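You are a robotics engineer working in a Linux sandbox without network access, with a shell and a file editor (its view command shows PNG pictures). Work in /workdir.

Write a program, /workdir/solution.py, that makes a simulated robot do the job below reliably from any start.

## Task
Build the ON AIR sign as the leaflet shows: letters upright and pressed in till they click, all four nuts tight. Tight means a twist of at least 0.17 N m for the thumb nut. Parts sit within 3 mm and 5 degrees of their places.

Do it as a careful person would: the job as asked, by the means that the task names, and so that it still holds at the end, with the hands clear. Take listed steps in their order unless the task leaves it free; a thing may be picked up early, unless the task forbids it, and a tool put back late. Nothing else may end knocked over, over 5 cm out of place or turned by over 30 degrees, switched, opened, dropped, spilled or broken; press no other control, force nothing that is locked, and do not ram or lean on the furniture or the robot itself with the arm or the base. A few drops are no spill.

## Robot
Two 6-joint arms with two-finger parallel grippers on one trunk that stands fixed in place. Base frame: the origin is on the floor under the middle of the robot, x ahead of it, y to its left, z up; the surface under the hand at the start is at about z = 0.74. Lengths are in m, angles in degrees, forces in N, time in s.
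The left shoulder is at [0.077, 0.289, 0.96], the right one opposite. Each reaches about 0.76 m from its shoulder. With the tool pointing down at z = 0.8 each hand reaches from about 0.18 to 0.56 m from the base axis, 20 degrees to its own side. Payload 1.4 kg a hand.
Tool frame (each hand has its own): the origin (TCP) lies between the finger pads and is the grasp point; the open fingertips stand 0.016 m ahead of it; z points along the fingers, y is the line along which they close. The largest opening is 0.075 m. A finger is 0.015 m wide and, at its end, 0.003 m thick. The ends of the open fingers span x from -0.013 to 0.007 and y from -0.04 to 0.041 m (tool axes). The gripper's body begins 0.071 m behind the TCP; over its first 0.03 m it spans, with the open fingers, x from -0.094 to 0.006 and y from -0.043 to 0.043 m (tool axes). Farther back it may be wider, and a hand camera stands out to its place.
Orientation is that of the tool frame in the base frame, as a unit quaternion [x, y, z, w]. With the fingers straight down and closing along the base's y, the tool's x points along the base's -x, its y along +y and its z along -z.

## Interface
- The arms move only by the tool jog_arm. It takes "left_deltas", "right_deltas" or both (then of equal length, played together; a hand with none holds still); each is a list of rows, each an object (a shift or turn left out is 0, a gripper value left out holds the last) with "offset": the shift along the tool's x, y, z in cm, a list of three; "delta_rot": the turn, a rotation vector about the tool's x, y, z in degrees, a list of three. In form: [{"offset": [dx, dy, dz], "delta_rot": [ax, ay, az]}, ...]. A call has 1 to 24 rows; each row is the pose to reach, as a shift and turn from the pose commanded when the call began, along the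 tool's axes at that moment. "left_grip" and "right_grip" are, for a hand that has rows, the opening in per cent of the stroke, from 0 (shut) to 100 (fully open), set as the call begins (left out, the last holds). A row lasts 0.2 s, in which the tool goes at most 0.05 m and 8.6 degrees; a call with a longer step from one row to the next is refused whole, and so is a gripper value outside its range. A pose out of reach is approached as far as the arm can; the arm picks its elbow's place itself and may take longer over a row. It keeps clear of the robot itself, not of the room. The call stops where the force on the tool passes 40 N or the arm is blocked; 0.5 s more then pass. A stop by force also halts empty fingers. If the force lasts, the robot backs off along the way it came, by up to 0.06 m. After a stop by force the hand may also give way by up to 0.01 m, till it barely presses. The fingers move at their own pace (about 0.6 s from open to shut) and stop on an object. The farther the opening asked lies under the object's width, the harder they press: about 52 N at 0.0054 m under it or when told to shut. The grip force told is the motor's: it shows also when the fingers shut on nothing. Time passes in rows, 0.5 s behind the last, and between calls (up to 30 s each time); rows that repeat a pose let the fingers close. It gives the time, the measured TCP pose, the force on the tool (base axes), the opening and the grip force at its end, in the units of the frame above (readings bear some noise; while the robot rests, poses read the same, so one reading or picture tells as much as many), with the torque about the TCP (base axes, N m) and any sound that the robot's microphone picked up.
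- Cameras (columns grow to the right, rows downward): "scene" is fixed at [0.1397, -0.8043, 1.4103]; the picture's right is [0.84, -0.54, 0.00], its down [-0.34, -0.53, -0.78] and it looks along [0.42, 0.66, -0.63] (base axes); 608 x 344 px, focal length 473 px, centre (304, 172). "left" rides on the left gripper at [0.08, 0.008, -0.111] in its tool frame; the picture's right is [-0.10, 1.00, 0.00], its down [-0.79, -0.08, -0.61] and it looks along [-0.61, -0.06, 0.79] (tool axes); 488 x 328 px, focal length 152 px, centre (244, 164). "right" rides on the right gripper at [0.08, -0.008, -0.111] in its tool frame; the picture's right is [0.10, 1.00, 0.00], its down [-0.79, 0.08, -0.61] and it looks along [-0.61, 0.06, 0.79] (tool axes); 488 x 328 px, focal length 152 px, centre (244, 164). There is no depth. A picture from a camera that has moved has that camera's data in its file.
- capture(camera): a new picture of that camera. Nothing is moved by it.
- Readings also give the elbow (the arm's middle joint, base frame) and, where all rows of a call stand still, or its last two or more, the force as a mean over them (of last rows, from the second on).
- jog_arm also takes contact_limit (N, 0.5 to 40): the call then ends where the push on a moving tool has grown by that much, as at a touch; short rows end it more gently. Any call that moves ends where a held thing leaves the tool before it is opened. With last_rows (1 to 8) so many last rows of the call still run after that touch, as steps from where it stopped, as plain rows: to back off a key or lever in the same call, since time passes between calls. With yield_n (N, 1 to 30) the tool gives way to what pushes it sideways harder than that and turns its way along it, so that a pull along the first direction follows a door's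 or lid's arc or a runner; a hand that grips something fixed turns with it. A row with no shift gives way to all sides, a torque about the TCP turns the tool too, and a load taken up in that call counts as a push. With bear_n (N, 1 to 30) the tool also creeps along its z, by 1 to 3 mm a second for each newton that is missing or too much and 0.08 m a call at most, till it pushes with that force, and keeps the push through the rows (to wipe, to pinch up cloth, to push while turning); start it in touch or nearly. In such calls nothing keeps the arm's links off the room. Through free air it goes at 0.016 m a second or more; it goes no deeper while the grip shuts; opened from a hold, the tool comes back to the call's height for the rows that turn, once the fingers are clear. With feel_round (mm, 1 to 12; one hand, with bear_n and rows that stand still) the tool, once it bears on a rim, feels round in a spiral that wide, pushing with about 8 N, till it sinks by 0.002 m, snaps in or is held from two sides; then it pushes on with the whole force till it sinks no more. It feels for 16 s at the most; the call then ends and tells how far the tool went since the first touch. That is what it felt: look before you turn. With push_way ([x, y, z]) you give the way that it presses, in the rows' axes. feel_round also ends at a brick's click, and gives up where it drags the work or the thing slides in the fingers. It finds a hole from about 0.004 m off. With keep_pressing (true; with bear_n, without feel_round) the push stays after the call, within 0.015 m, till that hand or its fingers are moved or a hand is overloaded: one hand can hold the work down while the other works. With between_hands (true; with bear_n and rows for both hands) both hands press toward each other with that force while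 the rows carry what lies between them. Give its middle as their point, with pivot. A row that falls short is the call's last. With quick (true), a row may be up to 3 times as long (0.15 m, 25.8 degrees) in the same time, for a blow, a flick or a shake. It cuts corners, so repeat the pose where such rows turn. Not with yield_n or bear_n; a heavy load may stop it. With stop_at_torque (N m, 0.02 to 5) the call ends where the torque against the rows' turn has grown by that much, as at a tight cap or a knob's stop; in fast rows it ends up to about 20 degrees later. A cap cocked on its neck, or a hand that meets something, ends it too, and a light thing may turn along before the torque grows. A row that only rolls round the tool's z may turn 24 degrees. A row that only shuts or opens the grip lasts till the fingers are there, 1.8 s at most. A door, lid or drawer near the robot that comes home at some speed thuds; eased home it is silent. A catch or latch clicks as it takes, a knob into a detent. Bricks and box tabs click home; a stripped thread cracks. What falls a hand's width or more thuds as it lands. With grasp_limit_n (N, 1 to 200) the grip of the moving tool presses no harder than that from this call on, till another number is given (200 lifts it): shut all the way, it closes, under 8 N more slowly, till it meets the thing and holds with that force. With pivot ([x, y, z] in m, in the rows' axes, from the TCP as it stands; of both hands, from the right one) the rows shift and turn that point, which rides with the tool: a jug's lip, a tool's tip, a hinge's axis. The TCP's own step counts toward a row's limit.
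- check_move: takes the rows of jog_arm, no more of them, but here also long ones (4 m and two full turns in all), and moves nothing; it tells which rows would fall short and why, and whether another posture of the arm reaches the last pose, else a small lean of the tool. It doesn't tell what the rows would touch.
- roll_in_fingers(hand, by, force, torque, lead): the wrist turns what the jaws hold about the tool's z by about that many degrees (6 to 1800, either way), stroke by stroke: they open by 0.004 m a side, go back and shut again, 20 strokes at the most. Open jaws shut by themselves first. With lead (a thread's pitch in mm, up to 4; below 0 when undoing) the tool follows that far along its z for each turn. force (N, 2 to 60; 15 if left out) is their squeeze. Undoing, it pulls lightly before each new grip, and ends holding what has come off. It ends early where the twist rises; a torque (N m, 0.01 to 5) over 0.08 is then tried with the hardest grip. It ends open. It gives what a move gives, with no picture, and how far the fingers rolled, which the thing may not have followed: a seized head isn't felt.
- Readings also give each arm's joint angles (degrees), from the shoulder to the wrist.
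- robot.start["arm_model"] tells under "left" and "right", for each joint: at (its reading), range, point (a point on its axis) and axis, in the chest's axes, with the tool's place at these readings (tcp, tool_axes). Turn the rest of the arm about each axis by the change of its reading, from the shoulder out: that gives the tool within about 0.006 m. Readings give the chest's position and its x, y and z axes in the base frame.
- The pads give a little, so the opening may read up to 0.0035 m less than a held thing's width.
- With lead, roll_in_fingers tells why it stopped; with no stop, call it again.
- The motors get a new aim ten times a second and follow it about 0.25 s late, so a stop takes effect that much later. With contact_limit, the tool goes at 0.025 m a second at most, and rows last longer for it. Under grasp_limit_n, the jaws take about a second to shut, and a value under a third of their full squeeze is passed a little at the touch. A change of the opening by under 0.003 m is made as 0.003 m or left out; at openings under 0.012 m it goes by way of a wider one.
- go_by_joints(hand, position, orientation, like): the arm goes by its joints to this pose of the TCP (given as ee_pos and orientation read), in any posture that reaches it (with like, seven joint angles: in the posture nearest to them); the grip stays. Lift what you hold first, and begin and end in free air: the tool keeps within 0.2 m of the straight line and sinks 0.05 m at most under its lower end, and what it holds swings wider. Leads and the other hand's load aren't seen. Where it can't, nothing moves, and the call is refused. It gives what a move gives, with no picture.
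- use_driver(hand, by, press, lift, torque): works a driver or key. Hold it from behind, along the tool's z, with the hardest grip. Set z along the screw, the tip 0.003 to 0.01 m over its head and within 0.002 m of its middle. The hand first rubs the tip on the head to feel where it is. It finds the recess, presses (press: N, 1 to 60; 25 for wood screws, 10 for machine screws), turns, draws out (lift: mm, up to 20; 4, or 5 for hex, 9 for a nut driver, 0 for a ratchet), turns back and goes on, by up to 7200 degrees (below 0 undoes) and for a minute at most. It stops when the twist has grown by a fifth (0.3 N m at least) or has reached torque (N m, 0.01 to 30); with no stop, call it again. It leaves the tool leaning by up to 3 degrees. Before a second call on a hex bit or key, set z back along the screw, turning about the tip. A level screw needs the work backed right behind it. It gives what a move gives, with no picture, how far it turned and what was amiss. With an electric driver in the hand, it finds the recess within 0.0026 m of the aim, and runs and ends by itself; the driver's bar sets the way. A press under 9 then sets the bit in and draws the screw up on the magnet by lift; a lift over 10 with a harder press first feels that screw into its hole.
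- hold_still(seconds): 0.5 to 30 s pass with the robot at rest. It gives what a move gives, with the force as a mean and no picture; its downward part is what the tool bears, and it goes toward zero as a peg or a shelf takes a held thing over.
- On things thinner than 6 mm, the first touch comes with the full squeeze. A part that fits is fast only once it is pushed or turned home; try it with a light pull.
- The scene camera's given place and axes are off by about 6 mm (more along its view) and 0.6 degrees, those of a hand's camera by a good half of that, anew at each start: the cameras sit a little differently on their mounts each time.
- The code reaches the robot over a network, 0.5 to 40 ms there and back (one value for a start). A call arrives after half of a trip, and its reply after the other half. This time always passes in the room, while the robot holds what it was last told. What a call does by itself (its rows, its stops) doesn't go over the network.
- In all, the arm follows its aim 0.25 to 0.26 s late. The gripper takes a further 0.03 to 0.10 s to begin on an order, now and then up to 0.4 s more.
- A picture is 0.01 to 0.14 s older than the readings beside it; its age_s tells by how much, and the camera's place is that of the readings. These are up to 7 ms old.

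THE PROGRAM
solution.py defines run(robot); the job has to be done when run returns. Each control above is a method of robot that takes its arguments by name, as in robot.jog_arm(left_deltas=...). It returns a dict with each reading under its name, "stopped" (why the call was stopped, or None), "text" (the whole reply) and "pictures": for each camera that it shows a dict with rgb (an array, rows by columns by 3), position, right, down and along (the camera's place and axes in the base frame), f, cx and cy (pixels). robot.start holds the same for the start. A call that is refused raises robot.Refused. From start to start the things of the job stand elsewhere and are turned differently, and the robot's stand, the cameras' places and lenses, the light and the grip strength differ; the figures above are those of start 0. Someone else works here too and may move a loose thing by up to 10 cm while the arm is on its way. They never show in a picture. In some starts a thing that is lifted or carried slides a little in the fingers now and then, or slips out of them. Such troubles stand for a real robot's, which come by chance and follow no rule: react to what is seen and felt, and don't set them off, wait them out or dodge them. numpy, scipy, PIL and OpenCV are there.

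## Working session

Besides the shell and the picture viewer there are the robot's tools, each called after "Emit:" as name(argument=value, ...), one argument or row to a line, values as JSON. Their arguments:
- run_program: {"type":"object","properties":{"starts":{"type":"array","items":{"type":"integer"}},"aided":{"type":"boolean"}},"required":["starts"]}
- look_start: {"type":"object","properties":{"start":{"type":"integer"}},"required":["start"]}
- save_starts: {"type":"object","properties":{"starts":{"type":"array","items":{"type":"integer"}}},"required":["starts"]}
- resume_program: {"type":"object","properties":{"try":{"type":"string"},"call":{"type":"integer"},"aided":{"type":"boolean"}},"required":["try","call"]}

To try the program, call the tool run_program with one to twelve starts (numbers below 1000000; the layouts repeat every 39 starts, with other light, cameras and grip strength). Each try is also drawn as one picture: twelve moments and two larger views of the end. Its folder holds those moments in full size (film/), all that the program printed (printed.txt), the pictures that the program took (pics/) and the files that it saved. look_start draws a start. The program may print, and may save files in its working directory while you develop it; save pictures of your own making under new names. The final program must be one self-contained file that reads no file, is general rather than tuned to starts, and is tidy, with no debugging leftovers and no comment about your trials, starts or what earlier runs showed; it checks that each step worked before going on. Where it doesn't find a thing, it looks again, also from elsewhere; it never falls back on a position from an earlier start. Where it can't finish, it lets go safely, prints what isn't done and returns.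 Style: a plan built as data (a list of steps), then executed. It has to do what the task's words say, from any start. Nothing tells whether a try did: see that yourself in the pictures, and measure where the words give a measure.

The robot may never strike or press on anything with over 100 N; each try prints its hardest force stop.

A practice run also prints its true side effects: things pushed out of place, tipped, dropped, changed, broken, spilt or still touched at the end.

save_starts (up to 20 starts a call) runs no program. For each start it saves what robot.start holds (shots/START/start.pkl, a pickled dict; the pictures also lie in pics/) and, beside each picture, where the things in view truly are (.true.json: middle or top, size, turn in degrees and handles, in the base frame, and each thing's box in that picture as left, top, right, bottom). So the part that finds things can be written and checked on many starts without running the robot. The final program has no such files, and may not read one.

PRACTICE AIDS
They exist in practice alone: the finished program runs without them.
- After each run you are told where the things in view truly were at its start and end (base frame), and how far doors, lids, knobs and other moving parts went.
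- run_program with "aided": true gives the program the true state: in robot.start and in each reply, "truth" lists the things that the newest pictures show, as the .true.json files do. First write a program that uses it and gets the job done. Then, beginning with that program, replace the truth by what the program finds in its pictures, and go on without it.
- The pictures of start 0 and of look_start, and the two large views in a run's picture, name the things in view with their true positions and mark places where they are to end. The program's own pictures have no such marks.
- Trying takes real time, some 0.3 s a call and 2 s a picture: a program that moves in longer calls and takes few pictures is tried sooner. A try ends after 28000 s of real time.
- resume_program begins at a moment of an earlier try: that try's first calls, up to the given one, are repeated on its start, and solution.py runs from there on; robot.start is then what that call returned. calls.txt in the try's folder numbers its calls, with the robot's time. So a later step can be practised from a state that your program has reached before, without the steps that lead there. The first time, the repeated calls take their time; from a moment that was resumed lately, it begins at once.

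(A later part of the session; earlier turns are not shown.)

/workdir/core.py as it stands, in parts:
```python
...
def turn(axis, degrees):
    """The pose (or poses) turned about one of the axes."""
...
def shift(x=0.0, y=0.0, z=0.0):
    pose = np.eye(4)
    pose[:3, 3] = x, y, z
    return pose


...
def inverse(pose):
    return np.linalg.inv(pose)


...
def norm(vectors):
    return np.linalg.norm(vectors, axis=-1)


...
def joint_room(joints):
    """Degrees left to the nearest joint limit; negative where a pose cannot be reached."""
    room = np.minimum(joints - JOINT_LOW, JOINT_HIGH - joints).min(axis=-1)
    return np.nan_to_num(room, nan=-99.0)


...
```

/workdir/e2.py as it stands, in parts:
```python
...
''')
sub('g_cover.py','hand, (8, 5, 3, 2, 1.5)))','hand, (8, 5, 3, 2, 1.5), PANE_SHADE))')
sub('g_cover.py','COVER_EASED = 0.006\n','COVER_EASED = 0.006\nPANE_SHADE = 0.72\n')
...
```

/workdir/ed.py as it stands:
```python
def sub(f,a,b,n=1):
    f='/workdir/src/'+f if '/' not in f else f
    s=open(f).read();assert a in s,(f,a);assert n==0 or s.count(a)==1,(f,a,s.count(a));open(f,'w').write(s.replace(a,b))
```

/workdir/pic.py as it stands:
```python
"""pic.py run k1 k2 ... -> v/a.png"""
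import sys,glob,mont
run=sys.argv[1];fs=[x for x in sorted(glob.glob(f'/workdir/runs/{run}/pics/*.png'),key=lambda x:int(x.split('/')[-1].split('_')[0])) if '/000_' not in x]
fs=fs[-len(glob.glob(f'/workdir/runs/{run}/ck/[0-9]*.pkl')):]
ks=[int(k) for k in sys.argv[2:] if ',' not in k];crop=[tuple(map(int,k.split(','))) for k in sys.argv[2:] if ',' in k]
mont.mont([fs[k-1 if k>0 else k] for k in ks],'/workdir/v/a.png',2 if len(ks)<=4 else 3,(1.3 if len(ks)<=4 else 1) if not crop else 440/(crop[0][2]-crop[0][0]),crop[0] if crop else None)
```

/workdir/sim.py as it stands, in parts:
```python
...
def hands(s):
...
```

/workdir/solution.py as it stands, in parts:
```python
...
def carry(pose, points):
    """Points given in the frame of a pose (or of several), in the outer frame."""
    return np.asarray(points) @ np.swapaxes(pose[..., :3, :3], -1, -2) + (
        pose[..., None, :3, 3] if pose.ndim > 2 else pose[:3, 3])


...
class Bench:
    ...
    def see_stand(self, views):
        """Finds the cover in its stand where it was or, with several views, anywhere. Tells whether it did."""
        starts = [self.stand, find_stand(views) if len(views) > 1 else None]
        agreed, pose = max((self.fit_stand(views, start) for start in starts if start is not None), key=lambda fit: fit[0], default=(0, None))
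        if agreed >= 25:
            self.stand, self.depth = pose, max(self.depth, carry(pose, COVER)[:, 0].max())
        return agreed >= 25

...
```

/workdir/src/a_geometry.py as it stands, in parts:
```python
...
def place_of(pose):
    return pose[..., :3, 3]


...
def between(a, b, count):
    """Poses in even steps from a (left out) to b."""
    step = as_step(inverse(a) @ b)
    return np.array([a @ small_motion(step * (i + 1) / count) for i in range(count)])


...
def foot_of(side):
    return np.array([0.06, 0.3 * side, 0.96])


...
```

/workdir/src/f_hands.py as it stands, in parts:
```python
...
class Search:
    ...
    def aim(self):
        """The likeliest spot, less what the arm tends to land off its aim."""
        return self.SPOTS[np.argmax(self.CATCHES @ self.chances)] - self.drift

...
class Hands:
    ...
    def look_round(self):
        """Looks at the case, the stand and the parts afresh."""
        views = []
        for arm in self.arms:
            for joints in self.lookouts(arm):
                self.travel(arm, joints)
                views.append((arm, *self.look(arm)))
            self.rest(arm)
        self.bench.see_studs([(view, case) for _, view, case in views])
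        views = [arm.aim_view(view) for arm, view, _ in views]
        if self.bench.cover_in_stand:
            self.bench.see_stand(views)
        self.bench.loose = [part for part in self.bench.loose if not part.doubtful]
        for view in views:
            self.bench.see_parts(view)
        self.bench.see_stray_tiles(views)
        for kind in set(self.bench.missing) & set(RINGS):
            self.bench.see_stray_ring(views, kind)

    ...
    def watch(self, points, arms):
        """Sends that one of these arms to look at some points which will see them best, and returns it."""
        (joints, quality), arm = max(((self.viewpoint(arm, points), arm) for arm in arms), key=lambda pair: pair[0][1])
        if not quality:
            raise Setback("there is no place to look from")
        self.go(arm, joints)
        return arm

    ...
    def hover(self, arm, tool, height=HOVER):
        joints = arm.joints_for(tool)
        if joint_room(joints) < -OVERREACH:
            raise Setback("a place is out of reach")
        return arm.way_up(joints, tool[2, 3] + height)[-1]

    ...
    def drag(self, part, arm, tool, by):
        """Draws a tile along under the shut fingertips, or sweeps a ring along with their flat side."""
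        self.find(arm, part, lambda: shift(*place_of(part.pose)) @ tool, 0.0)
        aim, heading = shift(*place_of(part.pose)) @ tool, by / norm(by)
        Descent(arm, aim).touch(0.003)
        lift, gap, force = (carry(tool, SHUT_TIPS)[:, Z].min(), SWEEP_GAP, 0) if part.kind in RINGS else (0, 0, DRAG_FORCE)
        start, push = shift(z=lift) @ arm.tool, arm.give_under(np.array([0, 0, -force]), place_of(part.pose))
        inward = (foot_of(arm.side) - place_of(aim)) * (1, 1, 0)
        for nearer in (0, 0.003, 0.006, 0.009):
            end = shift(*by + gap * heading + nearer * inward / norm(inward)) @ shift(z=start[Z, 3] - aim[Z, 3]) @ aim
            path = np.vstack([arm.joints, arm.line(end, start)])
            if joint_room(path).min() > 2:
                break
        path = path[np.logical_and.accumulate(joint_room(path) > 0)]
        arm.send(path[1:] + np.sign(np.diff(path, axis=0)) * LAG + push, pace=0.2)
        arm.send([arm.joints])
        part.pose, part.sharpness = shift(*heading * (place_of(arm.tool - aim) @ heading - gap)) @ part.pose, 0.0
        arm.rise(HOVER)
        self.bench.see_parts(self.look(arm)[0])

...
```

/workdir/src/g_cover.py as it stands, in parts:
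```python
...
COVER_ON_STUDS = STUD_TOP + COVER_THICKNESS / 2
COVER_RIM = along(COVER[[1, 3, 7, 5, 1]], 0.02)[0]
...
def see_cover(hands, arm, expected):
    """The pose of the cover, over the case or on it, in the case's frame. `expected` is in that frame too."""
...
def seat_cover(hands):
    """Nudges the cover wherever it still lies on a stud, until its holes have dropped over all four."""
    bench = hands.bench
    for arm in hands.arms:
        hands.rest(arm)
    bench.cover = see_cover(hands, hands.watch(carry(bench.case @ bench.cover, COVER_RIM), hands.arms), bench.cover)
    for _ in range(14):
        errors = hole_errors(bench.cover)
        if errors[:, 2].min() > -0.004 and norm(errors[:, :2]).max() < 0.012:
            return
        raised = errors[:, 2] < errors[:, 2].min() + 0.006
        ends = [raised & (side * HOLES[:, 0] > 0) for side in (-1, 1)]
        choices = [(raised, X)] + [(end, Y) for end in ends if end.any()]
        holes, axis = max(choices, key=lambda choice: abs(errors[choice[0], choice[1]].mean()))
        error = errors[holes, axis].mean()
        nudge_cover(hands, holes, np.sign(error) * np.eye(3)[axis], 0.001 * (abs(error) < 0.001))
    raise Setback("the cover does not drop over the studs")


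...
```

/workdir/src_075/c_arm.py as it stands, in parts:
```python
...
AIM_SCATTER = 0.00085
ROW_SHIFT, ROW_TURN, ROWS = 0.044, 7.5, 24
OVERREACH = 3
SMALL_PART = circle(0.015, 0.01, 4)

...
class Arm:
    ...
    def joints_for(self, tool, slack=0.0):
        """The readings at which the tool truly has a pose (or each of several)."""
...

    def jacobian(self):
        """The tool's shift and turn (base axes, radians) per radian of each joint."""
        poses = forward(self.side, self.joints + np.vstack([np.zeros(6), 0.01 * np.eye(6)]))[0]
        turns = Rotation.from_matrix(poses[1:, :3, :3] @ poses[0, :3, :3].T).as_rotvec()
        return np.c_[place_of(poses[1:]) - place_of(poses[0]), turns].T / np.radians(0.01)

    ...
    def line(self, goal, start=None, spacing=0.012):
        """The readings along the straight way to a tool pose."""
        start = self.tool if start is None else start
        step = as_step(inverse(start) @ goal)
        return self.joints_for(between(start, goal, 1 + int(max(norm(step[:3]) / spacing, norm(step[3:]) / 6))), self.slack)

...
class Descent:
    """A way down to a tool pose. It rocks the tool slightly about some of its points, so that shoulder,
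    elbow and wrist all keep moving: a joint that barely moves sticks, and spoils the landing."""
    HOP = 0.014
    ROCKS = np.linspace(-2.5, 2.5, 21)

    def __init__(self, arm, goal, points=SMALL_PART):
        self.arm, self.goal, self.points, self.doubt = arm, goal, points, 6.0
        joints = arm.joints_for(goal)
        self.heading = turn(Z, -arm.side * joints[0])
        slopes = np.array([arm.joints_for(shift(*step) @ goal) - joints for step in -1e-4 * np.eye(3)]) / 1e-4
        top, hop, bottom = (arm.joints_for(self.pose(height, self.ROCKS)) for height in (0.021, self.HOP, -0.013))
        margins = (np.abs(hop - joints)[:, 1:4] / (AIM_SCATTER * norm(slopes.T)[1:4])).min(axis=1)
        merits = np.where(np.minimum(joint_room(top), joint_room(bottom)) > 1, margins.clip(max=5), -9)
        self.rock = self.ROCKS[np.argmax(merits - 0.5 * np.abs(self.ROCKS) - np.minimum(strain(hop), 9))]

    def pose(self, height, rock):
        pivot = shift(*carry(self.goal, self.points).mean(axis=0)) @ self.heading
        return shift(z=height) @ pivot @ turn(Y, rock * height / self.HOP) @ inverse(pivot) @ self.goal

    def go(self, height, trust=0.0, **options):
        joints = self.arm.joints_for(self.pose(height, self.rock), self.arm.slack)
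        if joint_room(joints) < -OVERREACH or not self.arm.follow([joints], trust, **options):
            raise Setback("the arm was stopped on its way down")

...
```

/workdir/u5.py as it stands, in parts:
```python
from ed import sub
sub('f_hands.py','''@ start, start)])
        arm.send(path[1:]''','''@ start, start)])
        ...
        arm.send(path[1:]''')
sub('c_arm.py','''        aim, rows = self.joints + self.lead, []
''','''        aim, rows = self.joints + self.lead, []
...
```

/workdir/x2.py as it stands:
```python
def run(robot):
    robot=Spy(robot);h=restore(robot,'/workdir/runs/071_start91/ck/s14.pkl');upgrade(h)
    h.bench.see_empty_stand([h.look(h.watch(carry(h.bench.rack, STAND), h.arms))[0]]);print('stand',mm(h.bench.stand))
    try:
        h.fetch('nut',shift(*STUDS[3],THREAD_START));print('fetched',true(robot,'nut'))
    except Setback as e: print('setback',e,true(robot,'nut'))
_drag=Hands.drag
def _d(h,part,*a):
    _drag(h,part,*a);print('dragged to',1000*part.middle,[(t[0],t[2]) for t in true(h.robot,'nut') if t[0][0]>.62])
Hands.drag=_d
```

```bash
cd /workdir; cat runs/076_start91/log.txt | cut -c1-260 | tail -32
```

```text
  #1187 2131.2 jog_ r n=1 {'grasp_limit_n': 200, 'right_grip': 0.0} [ 641.7 -226.1  858.3] F [-1.02, -0.04, 0.32] w 0.0 T 0.01 
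  #1188 2134.5 jog_ r n=14  [720.9 -81.  790.1] F [-0.88, 0.12, 0.44] w 0.0 T 0.0 
  #1189 capture 2
LOOK  (0.3s)
  #1190 2136.0 jog_ r n=3  [723.6 -81.9 775.2] F [-1.4, -0.6, 1.4] w 0.0 T 0.03 
  #1191 2137.8 jog_ r n=6  [725.2 -82.3 761.4] F [-2.42, -0.68, 0.79] w 0.0 T 0.01 
ALIGHT (True, array([0.77, 2.26])) (1.6s)
  #1192 2139.7 jog_ r n=7  [724.4 -81.6 750.9] F [-3.28, -1.14, 0.94] w 0.0 T -0.01 
  #1193 2141.2 jog_ r n=5  [724.6 -79.7 748.1] F [-3.33, -0.89, 1.05] w 0.0 T -0.03 
  #1194 2143.1 jog_ r n=7  [722.6 -80.  744.9] F [-1.71, -0.27, 4.11] w 0.0 T 0.0 
SINK ((-0.005, -0.009, -0.013), np.float64(-8.2), np.float64(4.11)) (2.7s)
TOUCH right None h -8.2 toolxy [ 0.34 -0.93] yaw -0.0 rock -1.5 elbow 40 (4.3s)
  #1195 2148.6 jog_ r n=24  [699.6  23.2 750.1] F [-3.4, -2.4, 0.9] w 0.0 T 0.03 
  #1196 2149.3 jog_ r n=1  [699.9  23.3 751.3] F [-1.02, -0.81, 0.22] w 0.0 T 0.07 
  #1197 2150.4 jog_ r n=2  [701.8  21.6 751.7] F [2.3, 0.5, -0.9] w 0.0 T -0.03 
  #1198 2152.1 jog_ r n=6  [698.4  18.1 782.2] F [0.6, 0.4, 0.5] w 0.0 T -0.02 
  #1199 capture 3
LOOK  (0.4s)
RELAY_WAY ('nut', array([0.72, 0.05]), 16.1, 'left', 49, 0.0246, array([0.36, 0.  ])) (0.5s)
  #1200 2157.6 jog_ r n=20  [ 259.8 -418.4  930.4] F [1.12, -0.39, 0.49] w 0.0 T -0.03 
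  #1201 2161.9 jog_ l n=19  [699.1  38.3 804.8] F [-1.39, 0.35, -0.46] w 0.0367 T -0.01 
  #1202 2162.9 jog_ l n=1 {'grasp_limit_n': 200, 'left_grip': 56.8} [699.6  38.2 803.7] F [1.38, -0.21, 0.45] w 0.0429 T -0.03 
  #1203 capture 4
LOOK  (0.8s)
  #1204 2164.8 jog_ l n=3  [700.3  38.2 785.1] F [-0.3, -0.4, 0.0] w 0.0429 T 0.01 
  #1205 2166.5 jog_ l n=6  [701.8  36.5 773. ] F [-0.9, 0.47, 0.55] w 0.0429 T 0.01 
ALIGHT (True, array([1.24, 3.51])) (1.8s)
  #1206 2169.2 jog_ l n=11  [700.1  37.6 765.3] F [-1.45, 0.63, 0.38] w 0.0429 T -0.02 
  #1207 2171.0 jog_ l n=6  [699.1  37.7 762.5] F [0.59, -0.35, 3.3] w 0.0427 T 0.01 
SINK ((-0.005, -0.009, -0.013), np.float64(-0.7), np.float64(3.3)) (2.6s)
TOUCH left None h -0.7 toolxy [ 1.13 -0.37] yaw -0.1 rock 0.0 elbow 27 (4.4s)
SETBACK the arm was stopped on its way down < g take g alight go
```

```bash
cd /workdir; python3 - <<'E'
from ed import sub
sub('c_arm.py','''    elbow and wrist all keep moving: a joint that barely moves sticks, and spoils the landing."""''','''    elbow and wrist all keep moving: a joint that barely moves sticks, and spoils the landing.
    At the end of the arm's reach the way is slanted."""''')
sub('c_arm.py','''        top, hop, bottom = (arm.joints_for(self.pose(height, self.ROCKS)) for height in (0.021, self.HOP, -0.013))
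        margins = (np.abs(hop - joints)[:, 1:4] / (AIM_SCATTER * norm(slopes.T)[1:4])).min(axis=1)
        merits = np.where(np.minimum(joint_room(top), joint_room(bottom)) > 1, margins.clip(max=5), -9)
''','''        for self.slant in (0, 0.3, 0.6, 0):
            top, hop, bottom = (arm.joints_for(self.pose(height, self.ROCKS)) for height in (0.021, self.HOP, -0.013))
            within_reach = np.minimum(joint_room(top), joint_room(bottom)) > 1
            if within_reach.any():
                break
        margins = (np.abs(hop - joints)[:, 1:4] / (AIM_SCATTER * norm(slopes.T)[1:4])).min(axis=1)
        merits = np.where(within_reach, margins.clip(max=5), -9)
''')
sub('c_arm.py','''        return shift(z=height) @ pivot @ turn(Y, rock * height / self.HOP) @ inverse(pivot) @ self.goal''',
'''        return pivot @ shift(-self.slant * max(height, 0), 0, height) @ turn(Y, rock * height / self.HOP) @ inverse(pivot) @ self.goal''')
E
python3 build.py dev.py xc.py xr.py x2.py
```

```text
import ok
```

Emit:
resume_program(
  try="071_start91",
  call=1184,
  aided=true,
)

```text
start 91: the program ran to its end; ended at 2178 s after 28 calls; force stops 0; side effects: none; picture: runs/077_start91/film.png
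truly, at the start (base frame, m): sign case middle [0.521, -0.105, 0.768], turned -90.0 degrees; spacer sleeve middle [0.515, -0.525, 0.75], turned -71.0 degrees; spacer sleeve middle [0.362, -0.525, 0.75], turned -145.0 degrees; spacer sleeve middle [0.373, -0.162, 0.75], turned 170.0 degrees; spacer sleeve middle [0.416, -0.24, 0.75], turned 140.0 degrees; clear cover middle [0.634, -0.113, 0.802], turned -91.0 degrees; red letter tile middle [0.345, 0.118, 0.749], turned 7.0 degrees; orange letter tile middle [0.717, 0.037, 0.749], turned 107.0 degrees; yellow letter tile middle [0.405, -0.035, 0.749], turned -7.0 degrees; green letter tile middle [0.43, 0.209, 0.749], turned 60.0 degrees; blue letter tile middle [0.526, 0.214, 0.749], turned -34.0 degrees; thumb nut middle [0.4, -0.337, 0.747], turned 6.0 degrees; thumb nut middle [0.547, -0.413, 0.747], turned -32.0 degrees; thumb nut middle [0.718, -0.06, 0.747], turned 52.0 degrees; thumb nut middle [0.414, -0.395, 0.747], turned -136.0 degrees; cover stand middle [0.634, -0.113, 0.752], turned -91.0 degrees
truly, at the end (base frame, m): sign case middle [0.521, -0.106, 0.768], turned -91.0 degrees; spacer sleeve middle [0.481, -0.267, 0.771], turned -146.0 degrees; spacer sleeve middle [0.488, 0.056, 0.771], turned 141.0 degrees; spacer sleeve middle [0.559, 0.056, 0.771], turned -154.0 degrees; clear cover middle [0.52, -0.107, 0.783], turned -91.0 degrees; red letter tile middle [0.523, 0.01, 0.766], turned 89.0 degrees; orange letter tile middle [0.522, -0.042, 0.766], turned -91.0 degrees; yellow letter tile middle [0.52, -0.118, 0.766], turned -91.0 degrees; green letter tile middle [0.52, -0.17, 0.766], turned 89.0 degrees; blue letter tile middle [0.519, -0.222, 0.766], turned -91.0 degrees; thumb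 nut middle [0.559, 0.055, 0.793], turned -162.0 degrees; thumb nut middle [0.554, -0.269, 0.793], turned -38.0 degrees; thumb nut middle [0.703, 0.032, 0.747], turned 44.0 degrees; thumb nut middle [0.487, 0.056, 0.793], turned -122.0 degrees; cover stand middle [0.614, -0.116, 0.752], turned -92.0 degrees; sign leaflet middle [0.881, -0.249, 0.873], turned -91.0 degrees
stand [629.67 -96.41 740.     0.     0.    90.82]
dragged to [703.84  55.83 747.5 ] [([0.703, 0.032, 0.747], 0)]
setback the arm was stopped on its way down [([0.559, 0.055, 0.793], -162.0, 0, [0.786, 0.801]), ([0.554, -0.269, 0.793], -38.0, 0, [0.786, 0.801]), ([0.703, 0.032, 0.747], 44.0, 0, [0.74, 0.755])]
```

```bash
cd /workdir; cat runs/077_start91/log.txt | cut -c1-260 | tail -28; python3 pic.py 077_start91 3 4 5
```

```text
  #1195 2148.6 jog_ r n=24  [698.4  24.7 749. ] F [-1.7, -1.4, 0.6] w 0.0 T 0.03 
  #1196 2149.3 jog_ r n=1  [704.4  27.5 761.7] F [0.49, 0.13, 0.6] w 0.0 T 0.07 
  #1197 2150.3 jog_ r n=2  [706.9  27.4 761.8] F [1.4, 0.1, -0.2] w 0.0 T -0.02 
  #1198 2152.2 jog_ r n=7  [703.3  23.3 786. ] F [-0.2, 0.0, 0.4] w 0.0 T -0.02 
  #1199 capture 3
LOOK  (0.4s)
  #1200 2155.8 jog_ r n=13  [ 585.9 -152.3  866.2] F [3.09, 1.45, 0.33] w 0.0 T -0.02 
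  #1201 capture 4
LOOK case [ 0.34 -0.47  0.32 -0.44] (0.5s)
  #1202 2159.9 jog_ l n=15  [591.4 141.1 903.7] F [-2.72, 1.01, -0.76] w 0.0367 T -0.05 
  #1203 capture 5
LOOK  (0.4s)
INSPECT ('nut', array([713.  ,  44.86, 747.76]), 'lean 2', [([0.703, 0.032, 0.747], 0)]) (1.2s)
RELAY_WAY ('nut', array([0.71, 0.04]), 13.5, 'left', 49, 0.0246, array([0.36, 0.  ])) (0.5s)
  #1204 2165.6 jog_ r n=15  [ 262.9 -424.9  930.2] F [1.16, -0.37, 0.23] w 0.0 T -0.05 
  #1205 2168.8 jog_ l n=13  [695.9  34.4 808.7] F [0.42, 0.1, 0.22] w 0.0367 T 0.0 
  #1206 2169.7 jog_ l n=1 {'grasp_limit_n': 200, 'left_grip': 56.8} [695.7  34.1 808.5] F [0.05, 0.17, 0.68] w 0.0429 T 0.01 
  #1207 capture 6
LOOK  (0.5s)
  #1208 2171.3 jog_ l n=3  [692.5  31.5 775.9] F [3.5, -0.7, 0.4] w 0.0429 T 0.01 
  #1209 2172.8 jog_ l n=5  [693.9  31.7 766.7] F [-2.51, 0.93, 0.67] w 0.0429 T 0.0 
ALIGHT (True, array([3.14, 2.86])) (1.6s)
  #1210 2174.5 jog_ l n=6  [698.5  29.7 763.2] F [-3.64, 1.55, 1.5] w 0.0429 T -0.01 
  #1211 2176.4 jog_ l n=7  [698.1  29.8 762. ] F [-2.47, 0.86, 3.42] w 0.0429 T -0.04 
SINK ((-0.005, -0.009, -0.013), np.float64(-1.3), np.float64(3.42)) (2.2s)
TOUCH left None h -1.3 toolxy [-1.08  0.3 ] yaw -0.1 rock -0.5 elbow 24 (3.8s)
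  #1212 2177.8 jog_ l n=4  [698.2  29.7 774.5] F [-0.8, 0.3, -0.6] w 0.0429 T 0.0 
SETBACK the arm was stopped on its way down < g take g alight go
```

View /workdir/v/a.png

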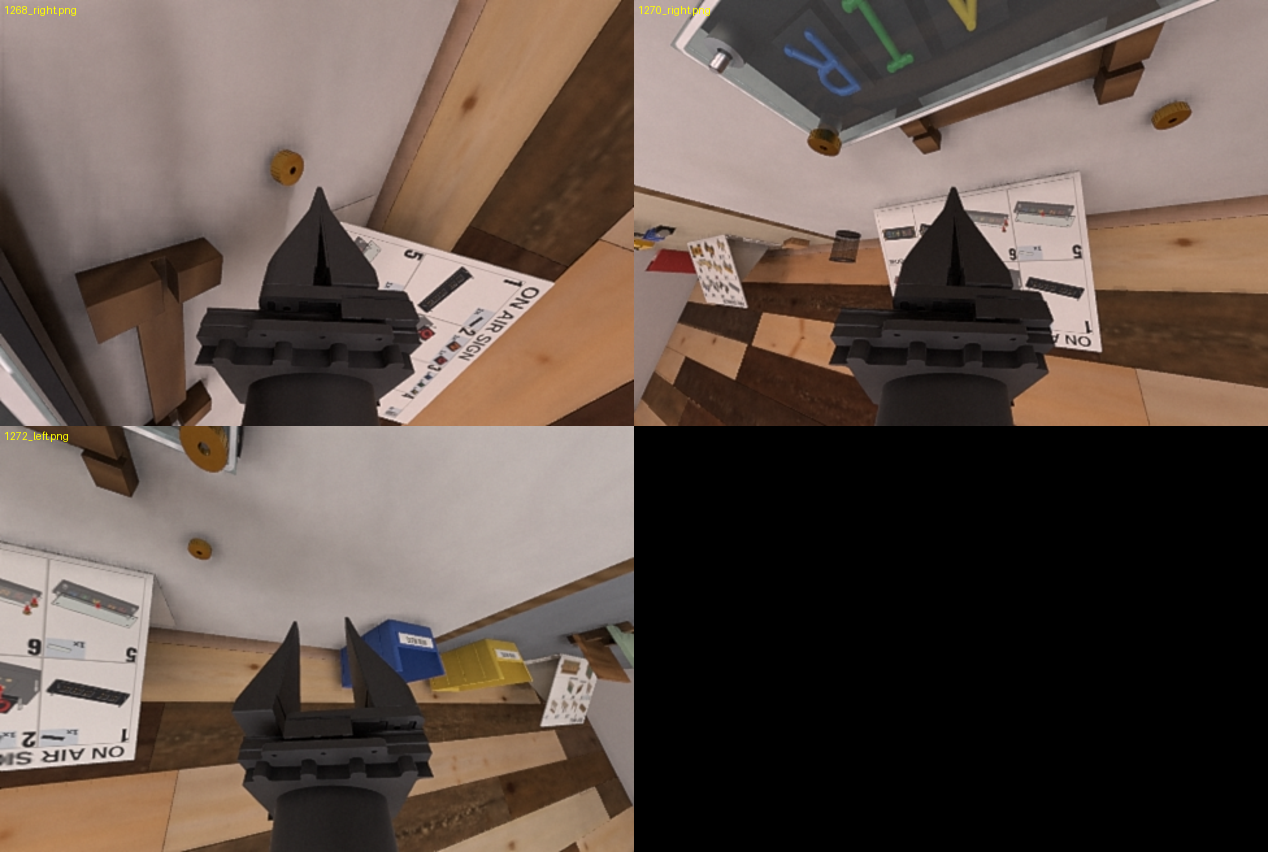

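```bash
cd /workdir; cp src_075/c_arm.py src/c_arm.py; python3 - <<'E'
from ed import sub
sub('c_arm.py','''    def jacobian(self):''','''    def joints_near(self, tool):
        """The readings for a tool pose, which is drawn in a little if it lies just beyond the arm's reach."""
        inward = (foot_of(self.side) - place_of(tool)) * (1, 1, 0)
        pulls = np.array([shift(*pull * inward / norm(inward)) for pull in np.arange(0, 0.013, 0.001)])
        choices = self.joints_for(pulls @ tool, self.slack)
        return choices[np.argmax(choices[:, 2] > STRETCHED_ELBOW)]

    def jacobian(self):''')
sub('c_arm.py','OVERREACH = 3\n','OVERREACH, STRETCHED_ELBOW = 3, 24\n')
sub('c_arm.py','joints = self.arm.joints_for(self.pose(height, self.rock), self.arm.slack)','joints = self.arm.joints_near(self.pose(height, self.rock))')
sub('c_arm.py','''        joints = arm.joints_for(goal)
        self.heading''','''        joints = arm.joints_near(goal)
        self.heading''')
sub('c_arm.py','''arm.joints_for(shift(*step) @ goal) - joints for step in -1e-4''','''arm.joints_near(shift(*step) @ goal) - joints for step in -1e-4''')
sub('f_hands.py','''        joints = arm.joints_for(tool)
        if joint_room(joints) < -OVERREACH:''','''        joints = arm.joints_near(tool)
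        if joint_room(joints) < -OVERREACH:''')
sub('f_hands.py','''        inward = (foot_of(arm.side) - place_of(aim)) * (1, 1, 0)
        for nearer in (0, 0.003, 0.006, 0.009):
            end = shift(*by + gap * heading + nearer * inward / norm(inward)) @ shift(z=start[Z, 3] - aim[Z, 3]) @ aim
            path = np.vstack([arm.joints, arm.line(end, start)])
            if joint_room(path).min() > 2:
                break
''','''        end = shift(*(by + gap * heading)[:2], start[Z, 3] - aim[Z, 3]) @ aim
        path = np.array([arm.joints] + [arm.joints_near(pose) for pose in between(start, end, 1 + int(norm(by) / 0.012))])
''')
E
grep -n "def between" -A6 src/a_geometry.py; python3 build.py dev.py xc.py xr.py x2.py
```

```text
94:def between(a, b, count):
95-    """Poses in even steps from a (left out) to b."""
96-    step = as_step(inverse(a) @ b)
97-    return np.array([a @ small_motion(step * (i + 1) / count) for i in range(count)])
98-
99-
100-def box_corners(low, high):
import ok
```

Emit:
resume_program(
  try="071_start91",
  call=1184,
  aided=true,
)

```text
start 91: the program ran to its end; ended at 2207 s after 46 calls; force stops 0; side effects: ns nut2 is still touched; picture: runs/078_start91/film.png
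truly, at the start (base frame, m): sign case middle [0.521, -0.105, 0.768], turned -90.0 degrees; spacer sleeve middle [0.515, -0.525, 0.75], turned -71.0 degrees; spacer sleeve middle [0.362, -0.525, 0.75], turned -145.0 degrees; spacer sleeve middle [0.373, -0.162, 0.75], turned 170.0 degrees; spacer sleeve middle [0.416, -0.24, 0.75], turned 140.0 degrees; clear cover middle [0.634, -0.113, 0.802], turned -91.0 degrees; red letter tile middle [0.345, 0.118, 0.749], turned 7.0 degrees; orange letter tile middle [0.717, 0.037, 0.749], turned 107.0 degrees; yellow letter tile middle [0.405, -0.035, 0.749], turned -7.0 degrees; green letter tile middle [0.43, 0.209, 0.749], turned 60.0 degrees; blue letter tile middle [0.526, 0.214, 0.749], turned -34.0 degrees; thumb nut middle [0.4, -0.337, 0.747], turned 6.0 degrees; thumb nut middle [0.547, -0.413, 0.747], turned -32.0 degrees; thumb nut middle [0.718, -0.06, 0.747], turned 52.0 degrees; thumb nut middle [0.414, -0.395, 0.747], turned -136.0 degrees; cover stand middle [0.634, -0.113, 0.752], turned -91.0 degrees
truly, at the end (base frame, m): sign case middle [0.521, -0.106, 0.768], turned -91.0 degrees; spacer sleeve middle [0.481, -0.267, 0.771], turned -146.0 degrees; spacer sleeve middle [0.488, 0.056, 0.771], turned 141.0 degrees; spacer sleeve middle [0.559, 0.056, 0.771], turned -154.0 degrees; spacer sleeve middle [0.553, -0.269, 0.771], turned 33.0 degrees; clear cover middle [0.52, -0.107, 0.783], turned -91.0 degrees; red letter tile middle [0.523, 0.01, 0.766], turned 89.0 degrees; orange letter tile middle [0.522, -0.042, 0.766], turned -91.0 degrees; yellow letter tile middle [0.52, -0.118, 0.766], turned -91.0 degrees; green letter tile middle [0.52, -0.17, 0.766], turned 89.0 degrees; blue letter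 tile middle [0.519, -0.222, 0.766], turned -91.0 degrees; thumb nut middle [0.559, 0.055, 0.793], turned -162.0 degrees; thumb nut middle [0.554, -0.269, 0.793], turned -38.0 degrees; thumb nut middle [0.354, -0.011, 0.748], turned 21.0 degrees; thumb nut middle [0.487, 0.056, 0.793], turned -122.0 degrees; cover stand middle [0.614, -0.116, 0.752], turned -92.0 degrees
stand [629.67 -96.41 740.     0.     0.    90.82]
dragged to [712.38  55.3  747.5 ] [([0.7, 0.04, 0.747], 0)]
fetched [([0.559, 0.055, 0.793], -162.0, 0, [0.786, 0.801]), ([0.554, -0.269, 0.793], -38.0, 0, [0.786, 0.801]), ([0.354, -0.011, 0.748], 21.0, 0, [0.74, 0.755]), ([0.487, 0.056, 0.793], -122.0, 0, [0.786, 0.801])]
```

```bash
cd /workdir; cat runs/070_start79/printed.txt | cut -c1-200 | head -20; grep -n "STEP 10" runs/070_start79/log.txt; awk '/STEP 10/{f=1} f' runs/070_start79/log.txt | head -50 | cut -c1-200; ls runs/070_start79/film
```

```text
Setback (lay the cover over the studs): the arm was stopped on its way
Setback (lay the cover over the studs): the arm was stopped on its way down
Setback (lay the cover over the studs): the arm was stopped on its way
Setback (lay the cover over the studs): the arm was stopped on its way
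Setback (lay the cover over the studs): the arm was stopped on its way
Setback (lay the cover over the studs): the arm was stopped on its way
Setback (lay the cover over the studs): the arm was stopped on its way down
Setback (lay the cover over the studs): the arm was stopped on its way
Setback (lay the cover over the studs): the arm was stopped on its way down
Setback (lay the cover over the studs): the arm was stopped on its way down
Setback (lay the cover over the studs): the arm was stopped on its way
Setback (lay the cover over the studs): the arm was stopped on its way
Not done: lay the cover over the studs; tighten a nut on stud 1; tighten a nut on stud 2; tighten a nut on stud 3; tighten a nut on stud 4
685:=====STEP 10 lay the cover over the studs cpu 69 real 800 sim 686.0
=====STEP 10 lay the cover over the studs cpu 69 real 800 sim 686.0
CHECKPOINT s10 424
COVERWAY left [  20.    -46.34    0.     20.53 -116.4  -116.4 ] 4
  #425 689.4 jog_ l n=11  [471.7 149.7 882.9] F [0.2, 0.8, -0.1] w 0.0227 T -0.04 
  #426 690.3 jog_ l n=1 {'grasp_limit_n': 200, 'left_grip': 48.0} [470.6 150.1 880.6] F [-1.45, 1.39, 0.06] w 0.0359 T -0.01 
  #427 693.8 jog_ r n=14  [472.1 -99.4 860.9] F [-3.17, -1.31, -0.58] w 0.0359 T 0.03 
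  #428 capture 78
  #429 697.2 jog_ r n=14  [ 267.9 -428.2  926.4] F [0.88, -0.4, 0.26] w 0.0359 T -0.04 
  #430 699.1 jog_ l n=7  [472.5 148.8 843.7] F [-0.1, 0.0, 0.3] w 0.0359 T -0.03 
  #431 700.6 jog_ l n=5 {'grasp_limit_n': 200, 'left_grip': 0.0} [469.9 148.9 844.2] F [3.13, -1.87, 0.07] w 0.0046 T -0.04 
  #432 702.2 jog_ l n=5  [467.3 148.2 872. ] F [3.1, -2.3, -3.1] w 0.0046 T -0.01 
  #433 706.4 jog_ l n=18  [335.   62.  838.8] F [-0.1, 0.3, -1.3] w 0.0046 T 0.01 
  #434 711.0 jog_ r n=22  [384.7 124.9 907.3] F [-1.1, -2.6, -0.8] w 0.0359 T 0.05 right hand out of reach, approached as far as the arm can: row 20 (row 20: the arm would meet the other arm; short by
SETBACK the arm was stopped on its way < carry_out fit_cover_on_studs lay_cover watch go
CHECKPOINT r434 434
  #435 715.8 jog_ r n=21  [ 266.9 -424.   927.1] F [0.71, -0.28, -0.13] w 0.0359 T -0.02 
  #436 716.9 jog_ l n=3  [335.5  60.7 844.4] F [-0.4, -0.6, -3.1] w 0.0046 T -0.01 
RECOVERED [('nut', [559, -47], 9), ('nut', [402, -195], 10), ('nut', [506, -159], 9), ('nut', [307, -332], 3)]
  #437 718.2 jog_ l n=4  [340.5  59.2 845.3] F [-0.31, 0.06, -1.59] w 0.0046 T 0.0 
  #438 723.0 jog_ r n=21  [386.6 126.3 906.9] F [-2.31, -3.5, -1.13] w 0.0359 T 0.02 
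  #439 capture 79
COVER right [ -2.41  -0.65  95.64   1.08 -31.65 176.58] holes z [36.58 61.58 41.02 66.02] TRUE cover  case  []
  #440 724.3 jog_ l n=3  [340.9  60.3 845.6] F [0.3, 1.3, -0.5] w 0.0046 T -0.04 
  #441 725.8 jog_ l n=7  [342.2  57.9 840.1] F [-0.5, 0.3, -1.3] w 0.0046 T 0.04 left hand out of reach, approached as far as the arm can: row 5 (row 5: the arm would meet the other arm; short by 0.00
SETBACK the arm was stopped on its way down < fit_cover_on_studs lay_cover g alight go
CHECKPOINT r441 441
  #442 730.5 jog_ r n=21  [ 266.  -421.2  926.7] F [1.19, -0.49, 0.25] w 0.0359 T -0.02 
  #443 731.7 jog_ l n=3  [341.5  59.4 842.4] F [0.5, -0.5, -1.9] w 0.0046 T -0.01 
RECOVERED [('nut', [559, -47], 9), ('nut', [402, -195], 10), ('nut', [506, -159], 9), ('nut', [307, -332], 3)]
  #444 733.0 jog_ l n=4  [342.5  60.3 842.9] F [-0.14, 1.35, -1.67] w 0.0046 T 0.05 
  #445 737.5 jog_ r n=21  [388.5 123.5 903. ] F [-3.1, -6.5, -1.1] w 0.0359 T 0.04 right hand out of reach, approached as far as the arm can: row 19 (row 19: the arm would meet the other arm; short by
SETBACK the arm was stopped on its way < carry_out fit_cover_on_studs lay_cover watch go
CHECKPOINT r445 445
  #446 742.3 jog_ r n=21  [ 268.  -422.7  928.6] F [1.25, -0.49, 0.46] w 0.0359 T -0.02 
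  #447 743.4 jog_ l n=3  [343.2  59.7 844.6] F [0.3, -1.1, -4.3] w 0.0046 T -0.02 
RECOVERED [('nut', [559, -47], 9), ('nut', [402, -195], 10), ('nut', [506, -159], 9), ('nut', [307, -332], 3)]
  #448 744.8 jog_ l n=4  [341.9  64.5 842. ] F [-0.28, 0.33, -1.26] w 0.0046 T 0.02 
  #449 749.2 jog_ r n=21  [391.2 122.8 910. ] F [-1.9, -3.9, -0.3] w 0.0359 T 0.02 right hand out of reach, approached as far as the arm can: row 19 (row 19: the arm would meet the other arm; short by
SETBACK the arm was stopped on its way < carry_out fit_cover_on_studs lay_cover watch go
CHECKPOINT r449 449
  #450 753.9 jog_ r n=21  [ 262.3 -423.8  926.6] F [1.06, -0.72, 0.15] w 0.0359 T 0.0 
  #451 755.1 jog_ l n=3  [342.7  62.2 844.1] F [0.1, -0.5, -3.4] w 0.0046 T 0.01 
RECOVERED [('nut', [559, -47], 9), ('nut', [402, -195], 10), ('nut', [506, -159], 9), ('nut', [307, -332], 3)]
  #452 756.4 jog_ l n=4  [341.7  62.  843. ] F [0.0, 1.08, -1.55] w 0.0046 T 0.01 
  #453 761.0 jog_ r n=22  [390.5 123.4 907.7] F [1.9, 2.2, 0.4] w 0.0359 T 0.01 right hand out of reach, approached as far as the arm can: row 20 (row 20: the arm would meet the other arm; short by 0.
SETBACK the arm was stopped on its way < carry_out fit_cover_on_studs lay_cover watch go
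CHECKPOINT r453 453
  #454 765.8 jog_ r n=21  [ 267.4 -425.1  929.2] F [1.81, -0.75, 0.44] w 0.0359 T 0.01 
  #455 767.1 jog_ l n=3  [342.6  62.4 844.4] F [-0.3, -1.4, -2.8] w 0.0046 T 0.02 
RECOVERED [('nut', [559, -47], 9), ('nut', [402, -195], 10), ('nut', [506, -159], 9), ('nut', [307, -332], 3)]
00_0s.png
01_24s.png
02_90s.png
03_115s.png
04_165s.png
05_208s.png
06_291s.png
07_360s.png
08_494s.png
09_616s.png
10_810s.png
11_864s.png
```

View /workdir/runs/070_start79/film.png

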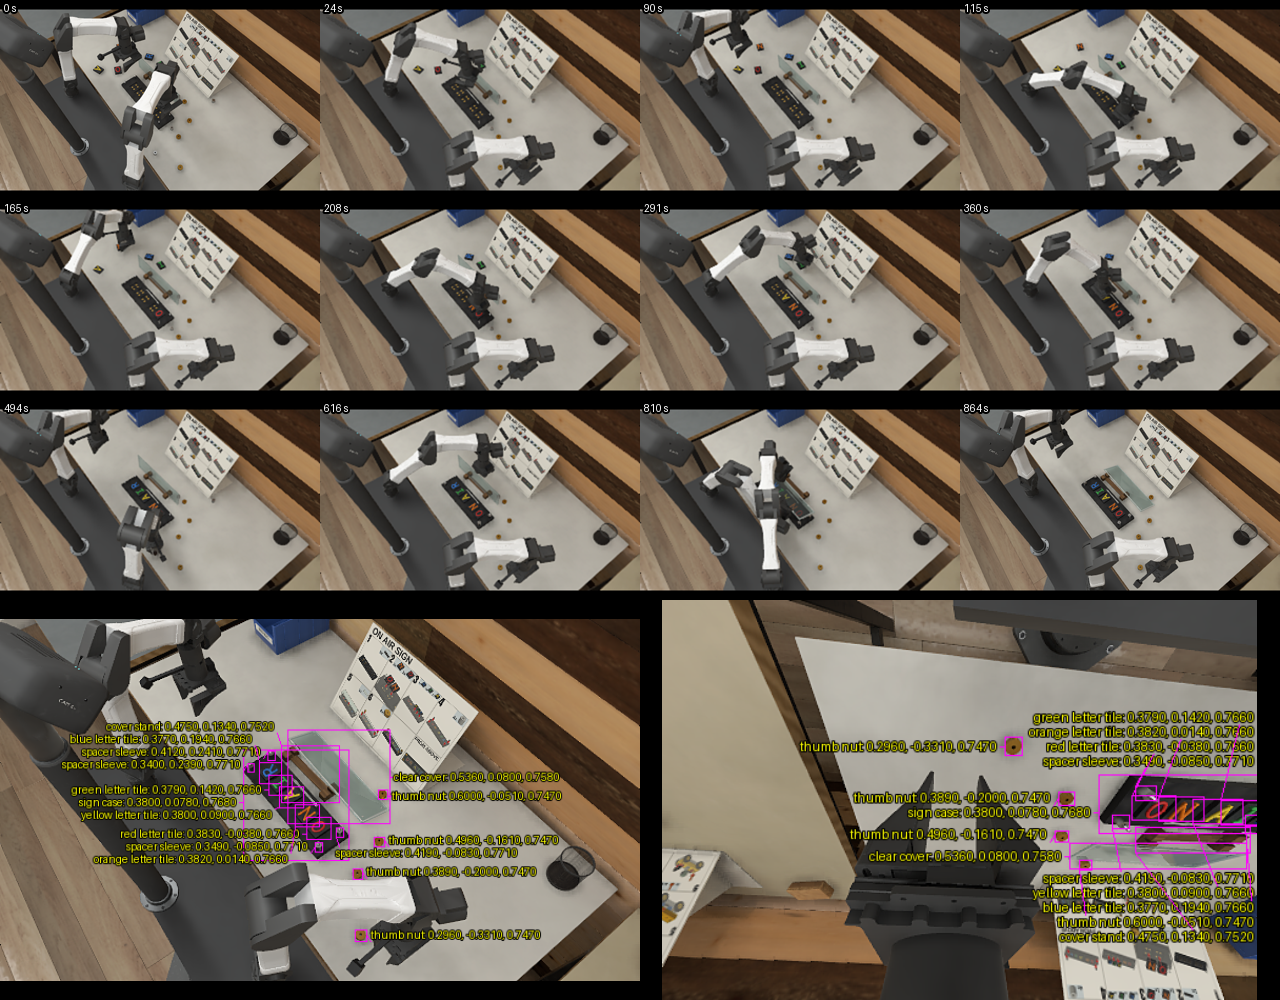

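```bash
cd /workdir; for d in runs/0[5-7]*; do if [ -f $d/log.txt ]; then awk -v d=$d '/=====STEP/{f=($2==10)} f&&/slip|left the|thud|leaves|lost/{print d, substr($0,1,260)}' $d/log.txt | head -2; fi; done | head -20
```

```text
(no output)
```

```bash
cd /workdir; grep -h -o "T -\?[0-9.]* [a-zA-Z].\{0,90\}" runs/07[01]*/log.txt | sed 's/^T -\?[0-9.]* //; s/[0-9.]\+/N/g' | sort | uniq -c | sort -rn | head -20; cat runs/065_start23/printed.txt | head -20 | cut -c1-200; ls runs | grep "^06[5-9]" | tr '\n' ' '
```

```text
    118 heard: snap
      8 right hand out of reach, approached as far as the arm can: row N (row N: the arm would me
      4 left hand out of reach, approached as far as the arm can: row N (row N: the arm would meet 
      3 stopped in row N (right hand): the held thing left the tool; the commanded pose is now the 
      2 stopped in row N (left hand): the held thing left the tool; the commanded pose is now the m
      2 right hand out of reach, approached as far as the arm can: row N (row N: the arm can't take
      2 heard: snap | stopped in row N (right hand): the arm was blocked (hand on something outside
      1 stopped in row N (left hand): the force on the tool changed by as much as was asked; the co
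      1 stopped in row N (left hand): the arm was blocked (hand on something outside); the commande
      1 left hand out of reach, approached as far as the arm can: row N (row N: the arm would mee
      1 heard: thud | stopped in row N (left hand): the held thing left the tool; the commanded po
Setback (lay the cover over the studs): the arm was stopped on its way
Setback (lay the cover over the studs): matmul: Input operand 1 does not have enough dimensions (has 0, gufunc core with signature (n?,k),(k,m?)->(n?,m?) requires 1)
Setback (lay the cover over the studs): matmul: Input operand 1 does not have enough dimensions (has 0, gufunc core with signature (n?,k),(k,m?)->(n?,m?) requires 1)
Setback (lay the cover over the studs): matmul: Input operand 1 does not have enough dimensions (has 0, gufunc core with signature (n?,k),(k,m?)->(n?,m?) requires 1)
Setback (lay the cover over the studs): matmul: Input operand 1 does not have enough dimensions (has 0, gufunc core with signature (n?,k),(k,m?)->(n?,m?) requires 1)
Setback (lay the cover over the studs): matmul: Input operand 1 does not have enough dimensions (has 0, gufunc core with signature (n?,k),(k,m?)->(n?,m?) requires 1)
Setback (lay the cover over the studs): matmul: Input operand 1 does not have enough dimensions (has 0, gufunc core with signature (n?,k),(k,m?)->(n?,m?) requires 1)
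Setback (lay the cover over the studs): matmul: Input operand 1 does not have enough dimensions (has 0, gufunc core with signature (n?,k),(k,m?)->(n?,m?) requires 1)
Not done: lay the cover over the studs; tighten a nut on stud 1; tighten a nut on stud 2; tighten a nut on stud 3; tighten a nut on stud 4
065_start23 065_start26 066_start16 067_start3 068_start31 068_start32 068_start33 068_start36 068_start37 068_start38 069_start40 069_start64 069_start67 069_start69 069_start70 069_start71 069_start75 069_start76 
```

View /workdir/runs/065_start23/film.png

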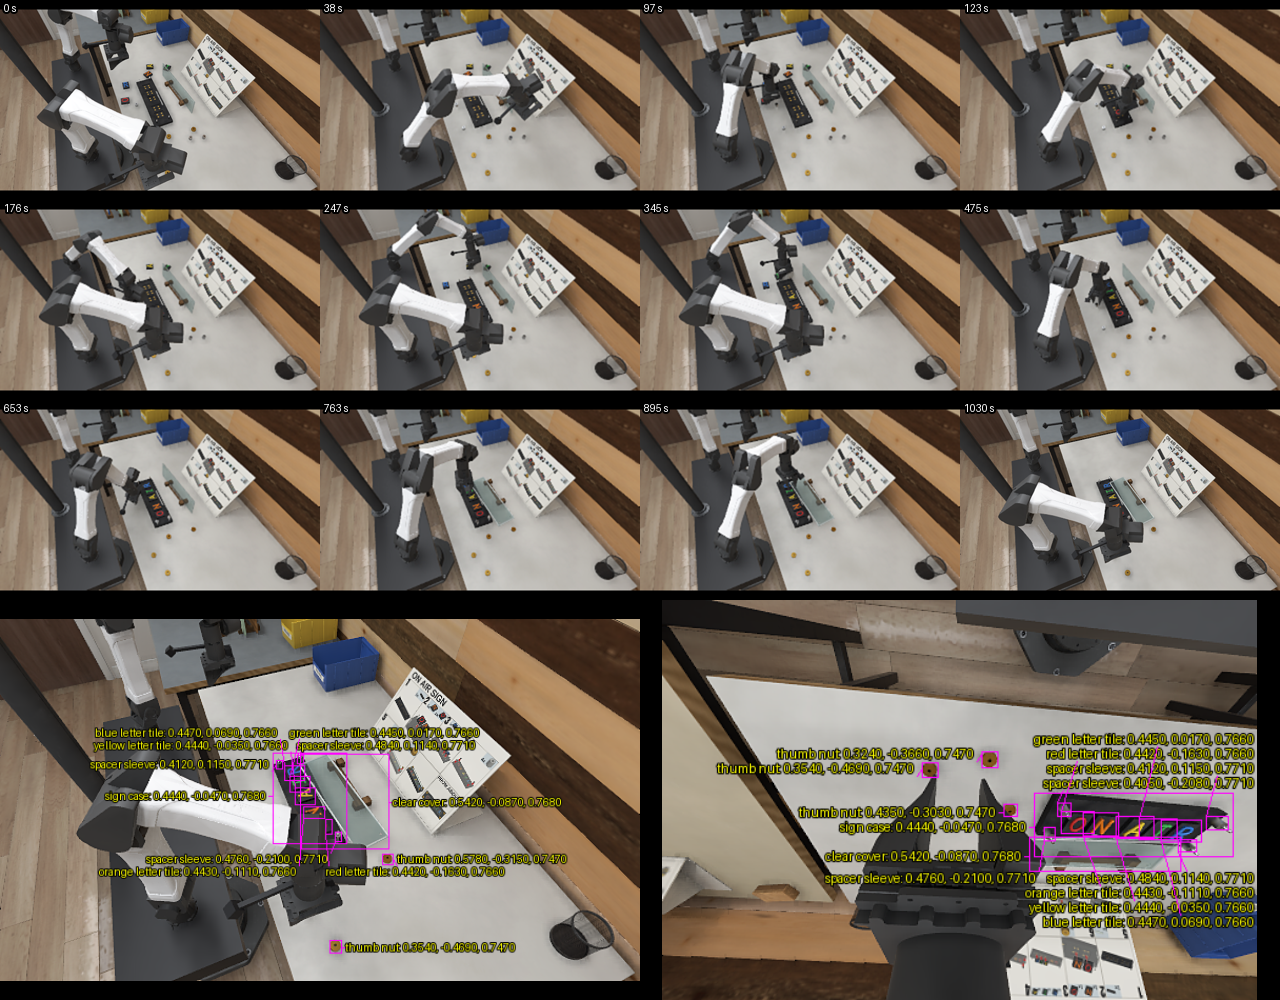

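```bash
cd /workdir; tail -40 runs/065_start23/calls.txt | cut -c1-220 | head -30; grep -l "left the tool" runs/*/log.txt | while read f; do awk -v d=$f '/=====STEP/{s=$2} /left the tool/{print d, "step", s}' $f; done | awk '{print $3}' | sort -n | uniq -c
```

```text
616 966.7 s jog_arm
617 968.4 s jog_arm
618 968.4 s capture
619 971.6 s jog_arm
620 971.6 s capture
621 974.8 s jog_arm
622 974.8 s capture
623 977.2 s jog_arm
624 977.2 s capture
625 979.9 s jog_arm
626 979.9 s capture
627 982.9 s jog_arm
628 982.9 s capture
629 986.2 s jog_arm
630 992.3 s jog_arm
631 992.3 s capture
632 994.4 s jog_arm
633 994.4 s capture
634 996.7 s jog_arm
635 996.7 s capture
636 999.1 s jog_arm
637 999.1 s capture
638 1003.1 s jog_arm
639 1003.1 s capture
640 1006.6 s jog_arm
641 1006.6 s capture
642 1010.0 s jog_arm
643 1011.8 s jog_arm
644 1011.8 s capture
645 1014.0 s jog_arm
      1 
      6 1
      1 2
      3 3
      1 4
      1 5
      1 6
      3 7
      2 8
      3 11
      4 12
      4 13
      4 14
```

```bash
cd /workdir; python3 - <<'E'
from ed import sub
sub('f_hands.py','''        if self.bench.cover_in_stand:
            self.bench.see_stand(views)
''','''        if self.bench.cover is None:
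            self.bench.cover_in_stand |= self.bench.see_stand(views)
''')
sub('g_cover.py','''    bench.cover = see_cover(hands, hands.watch(carry(bench.case @ bench.cover, COVER_RIM), hands.arms), bench.cover)
    for _ in range(14):''','''    expected = shift(z=COVER_ON_STUDS) if bench.cover is None else bench.cover
    bench.cover = see_cover(hands, hands.watch(carry(bench.case @ expected, COVER_RIM), hands.arms), expected)
    for _ in range(14):''')
E
cat xc.py | head -30; cat hl.sh; python3 build.py dev.py xc.py xr.py; rm -rf src_079; cp -r src src_079; cp solution.py sol_079.py
```

```text
def ctrue(robot):
    c=true(robot,'case');t=true(robot,'cover');st=[(x['centre'],x['yaw'],x['tilt']) for x in robot.truth or [] if x['name']=='cover stand']
    return ('TRUE cover',t[0] if t else '','case',c[0][:2] if c else '', st)
_sc=see_cover
def see_cover(hands,arm,expected):
    r=_sc(hands,arm,expected);say('COVER',arm.name,mm(r),'holes z',1000*(carry(r,HOLES)[:,2]-COVER_SEAT),*ctrue(hands.robot));return r
_tw=taking_way
def taking_way(hands):
    r=_tw(hands);say('COVERWAY',r[0].name,mm(r[1]),r[2]);return r
#!/bin/bash
# hl.sh run [width]: high-level log
R=runs/$1; [ -d $R ] || R=$(ls -d runs/$1* | tail -1)
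grep -v "^  #\|^ALIGHT\|^STROKE\|^LOOK\|^CHECKP\|^TOUCH\|^RELAY\|^TURNING" $R/log.txt | sed 's/np.float64//g; s/array(//g; s/carry_out //g; s/([0-9.]*s)//; s/\([0-9]\{3\}\)\.[0-9]*/\1/g' | tr -s ' ' | grep -v "^SINK ((-0.005\|^SEE_STRAY_RING \[\]" | cut -c1-${2:-170}
import ok
```

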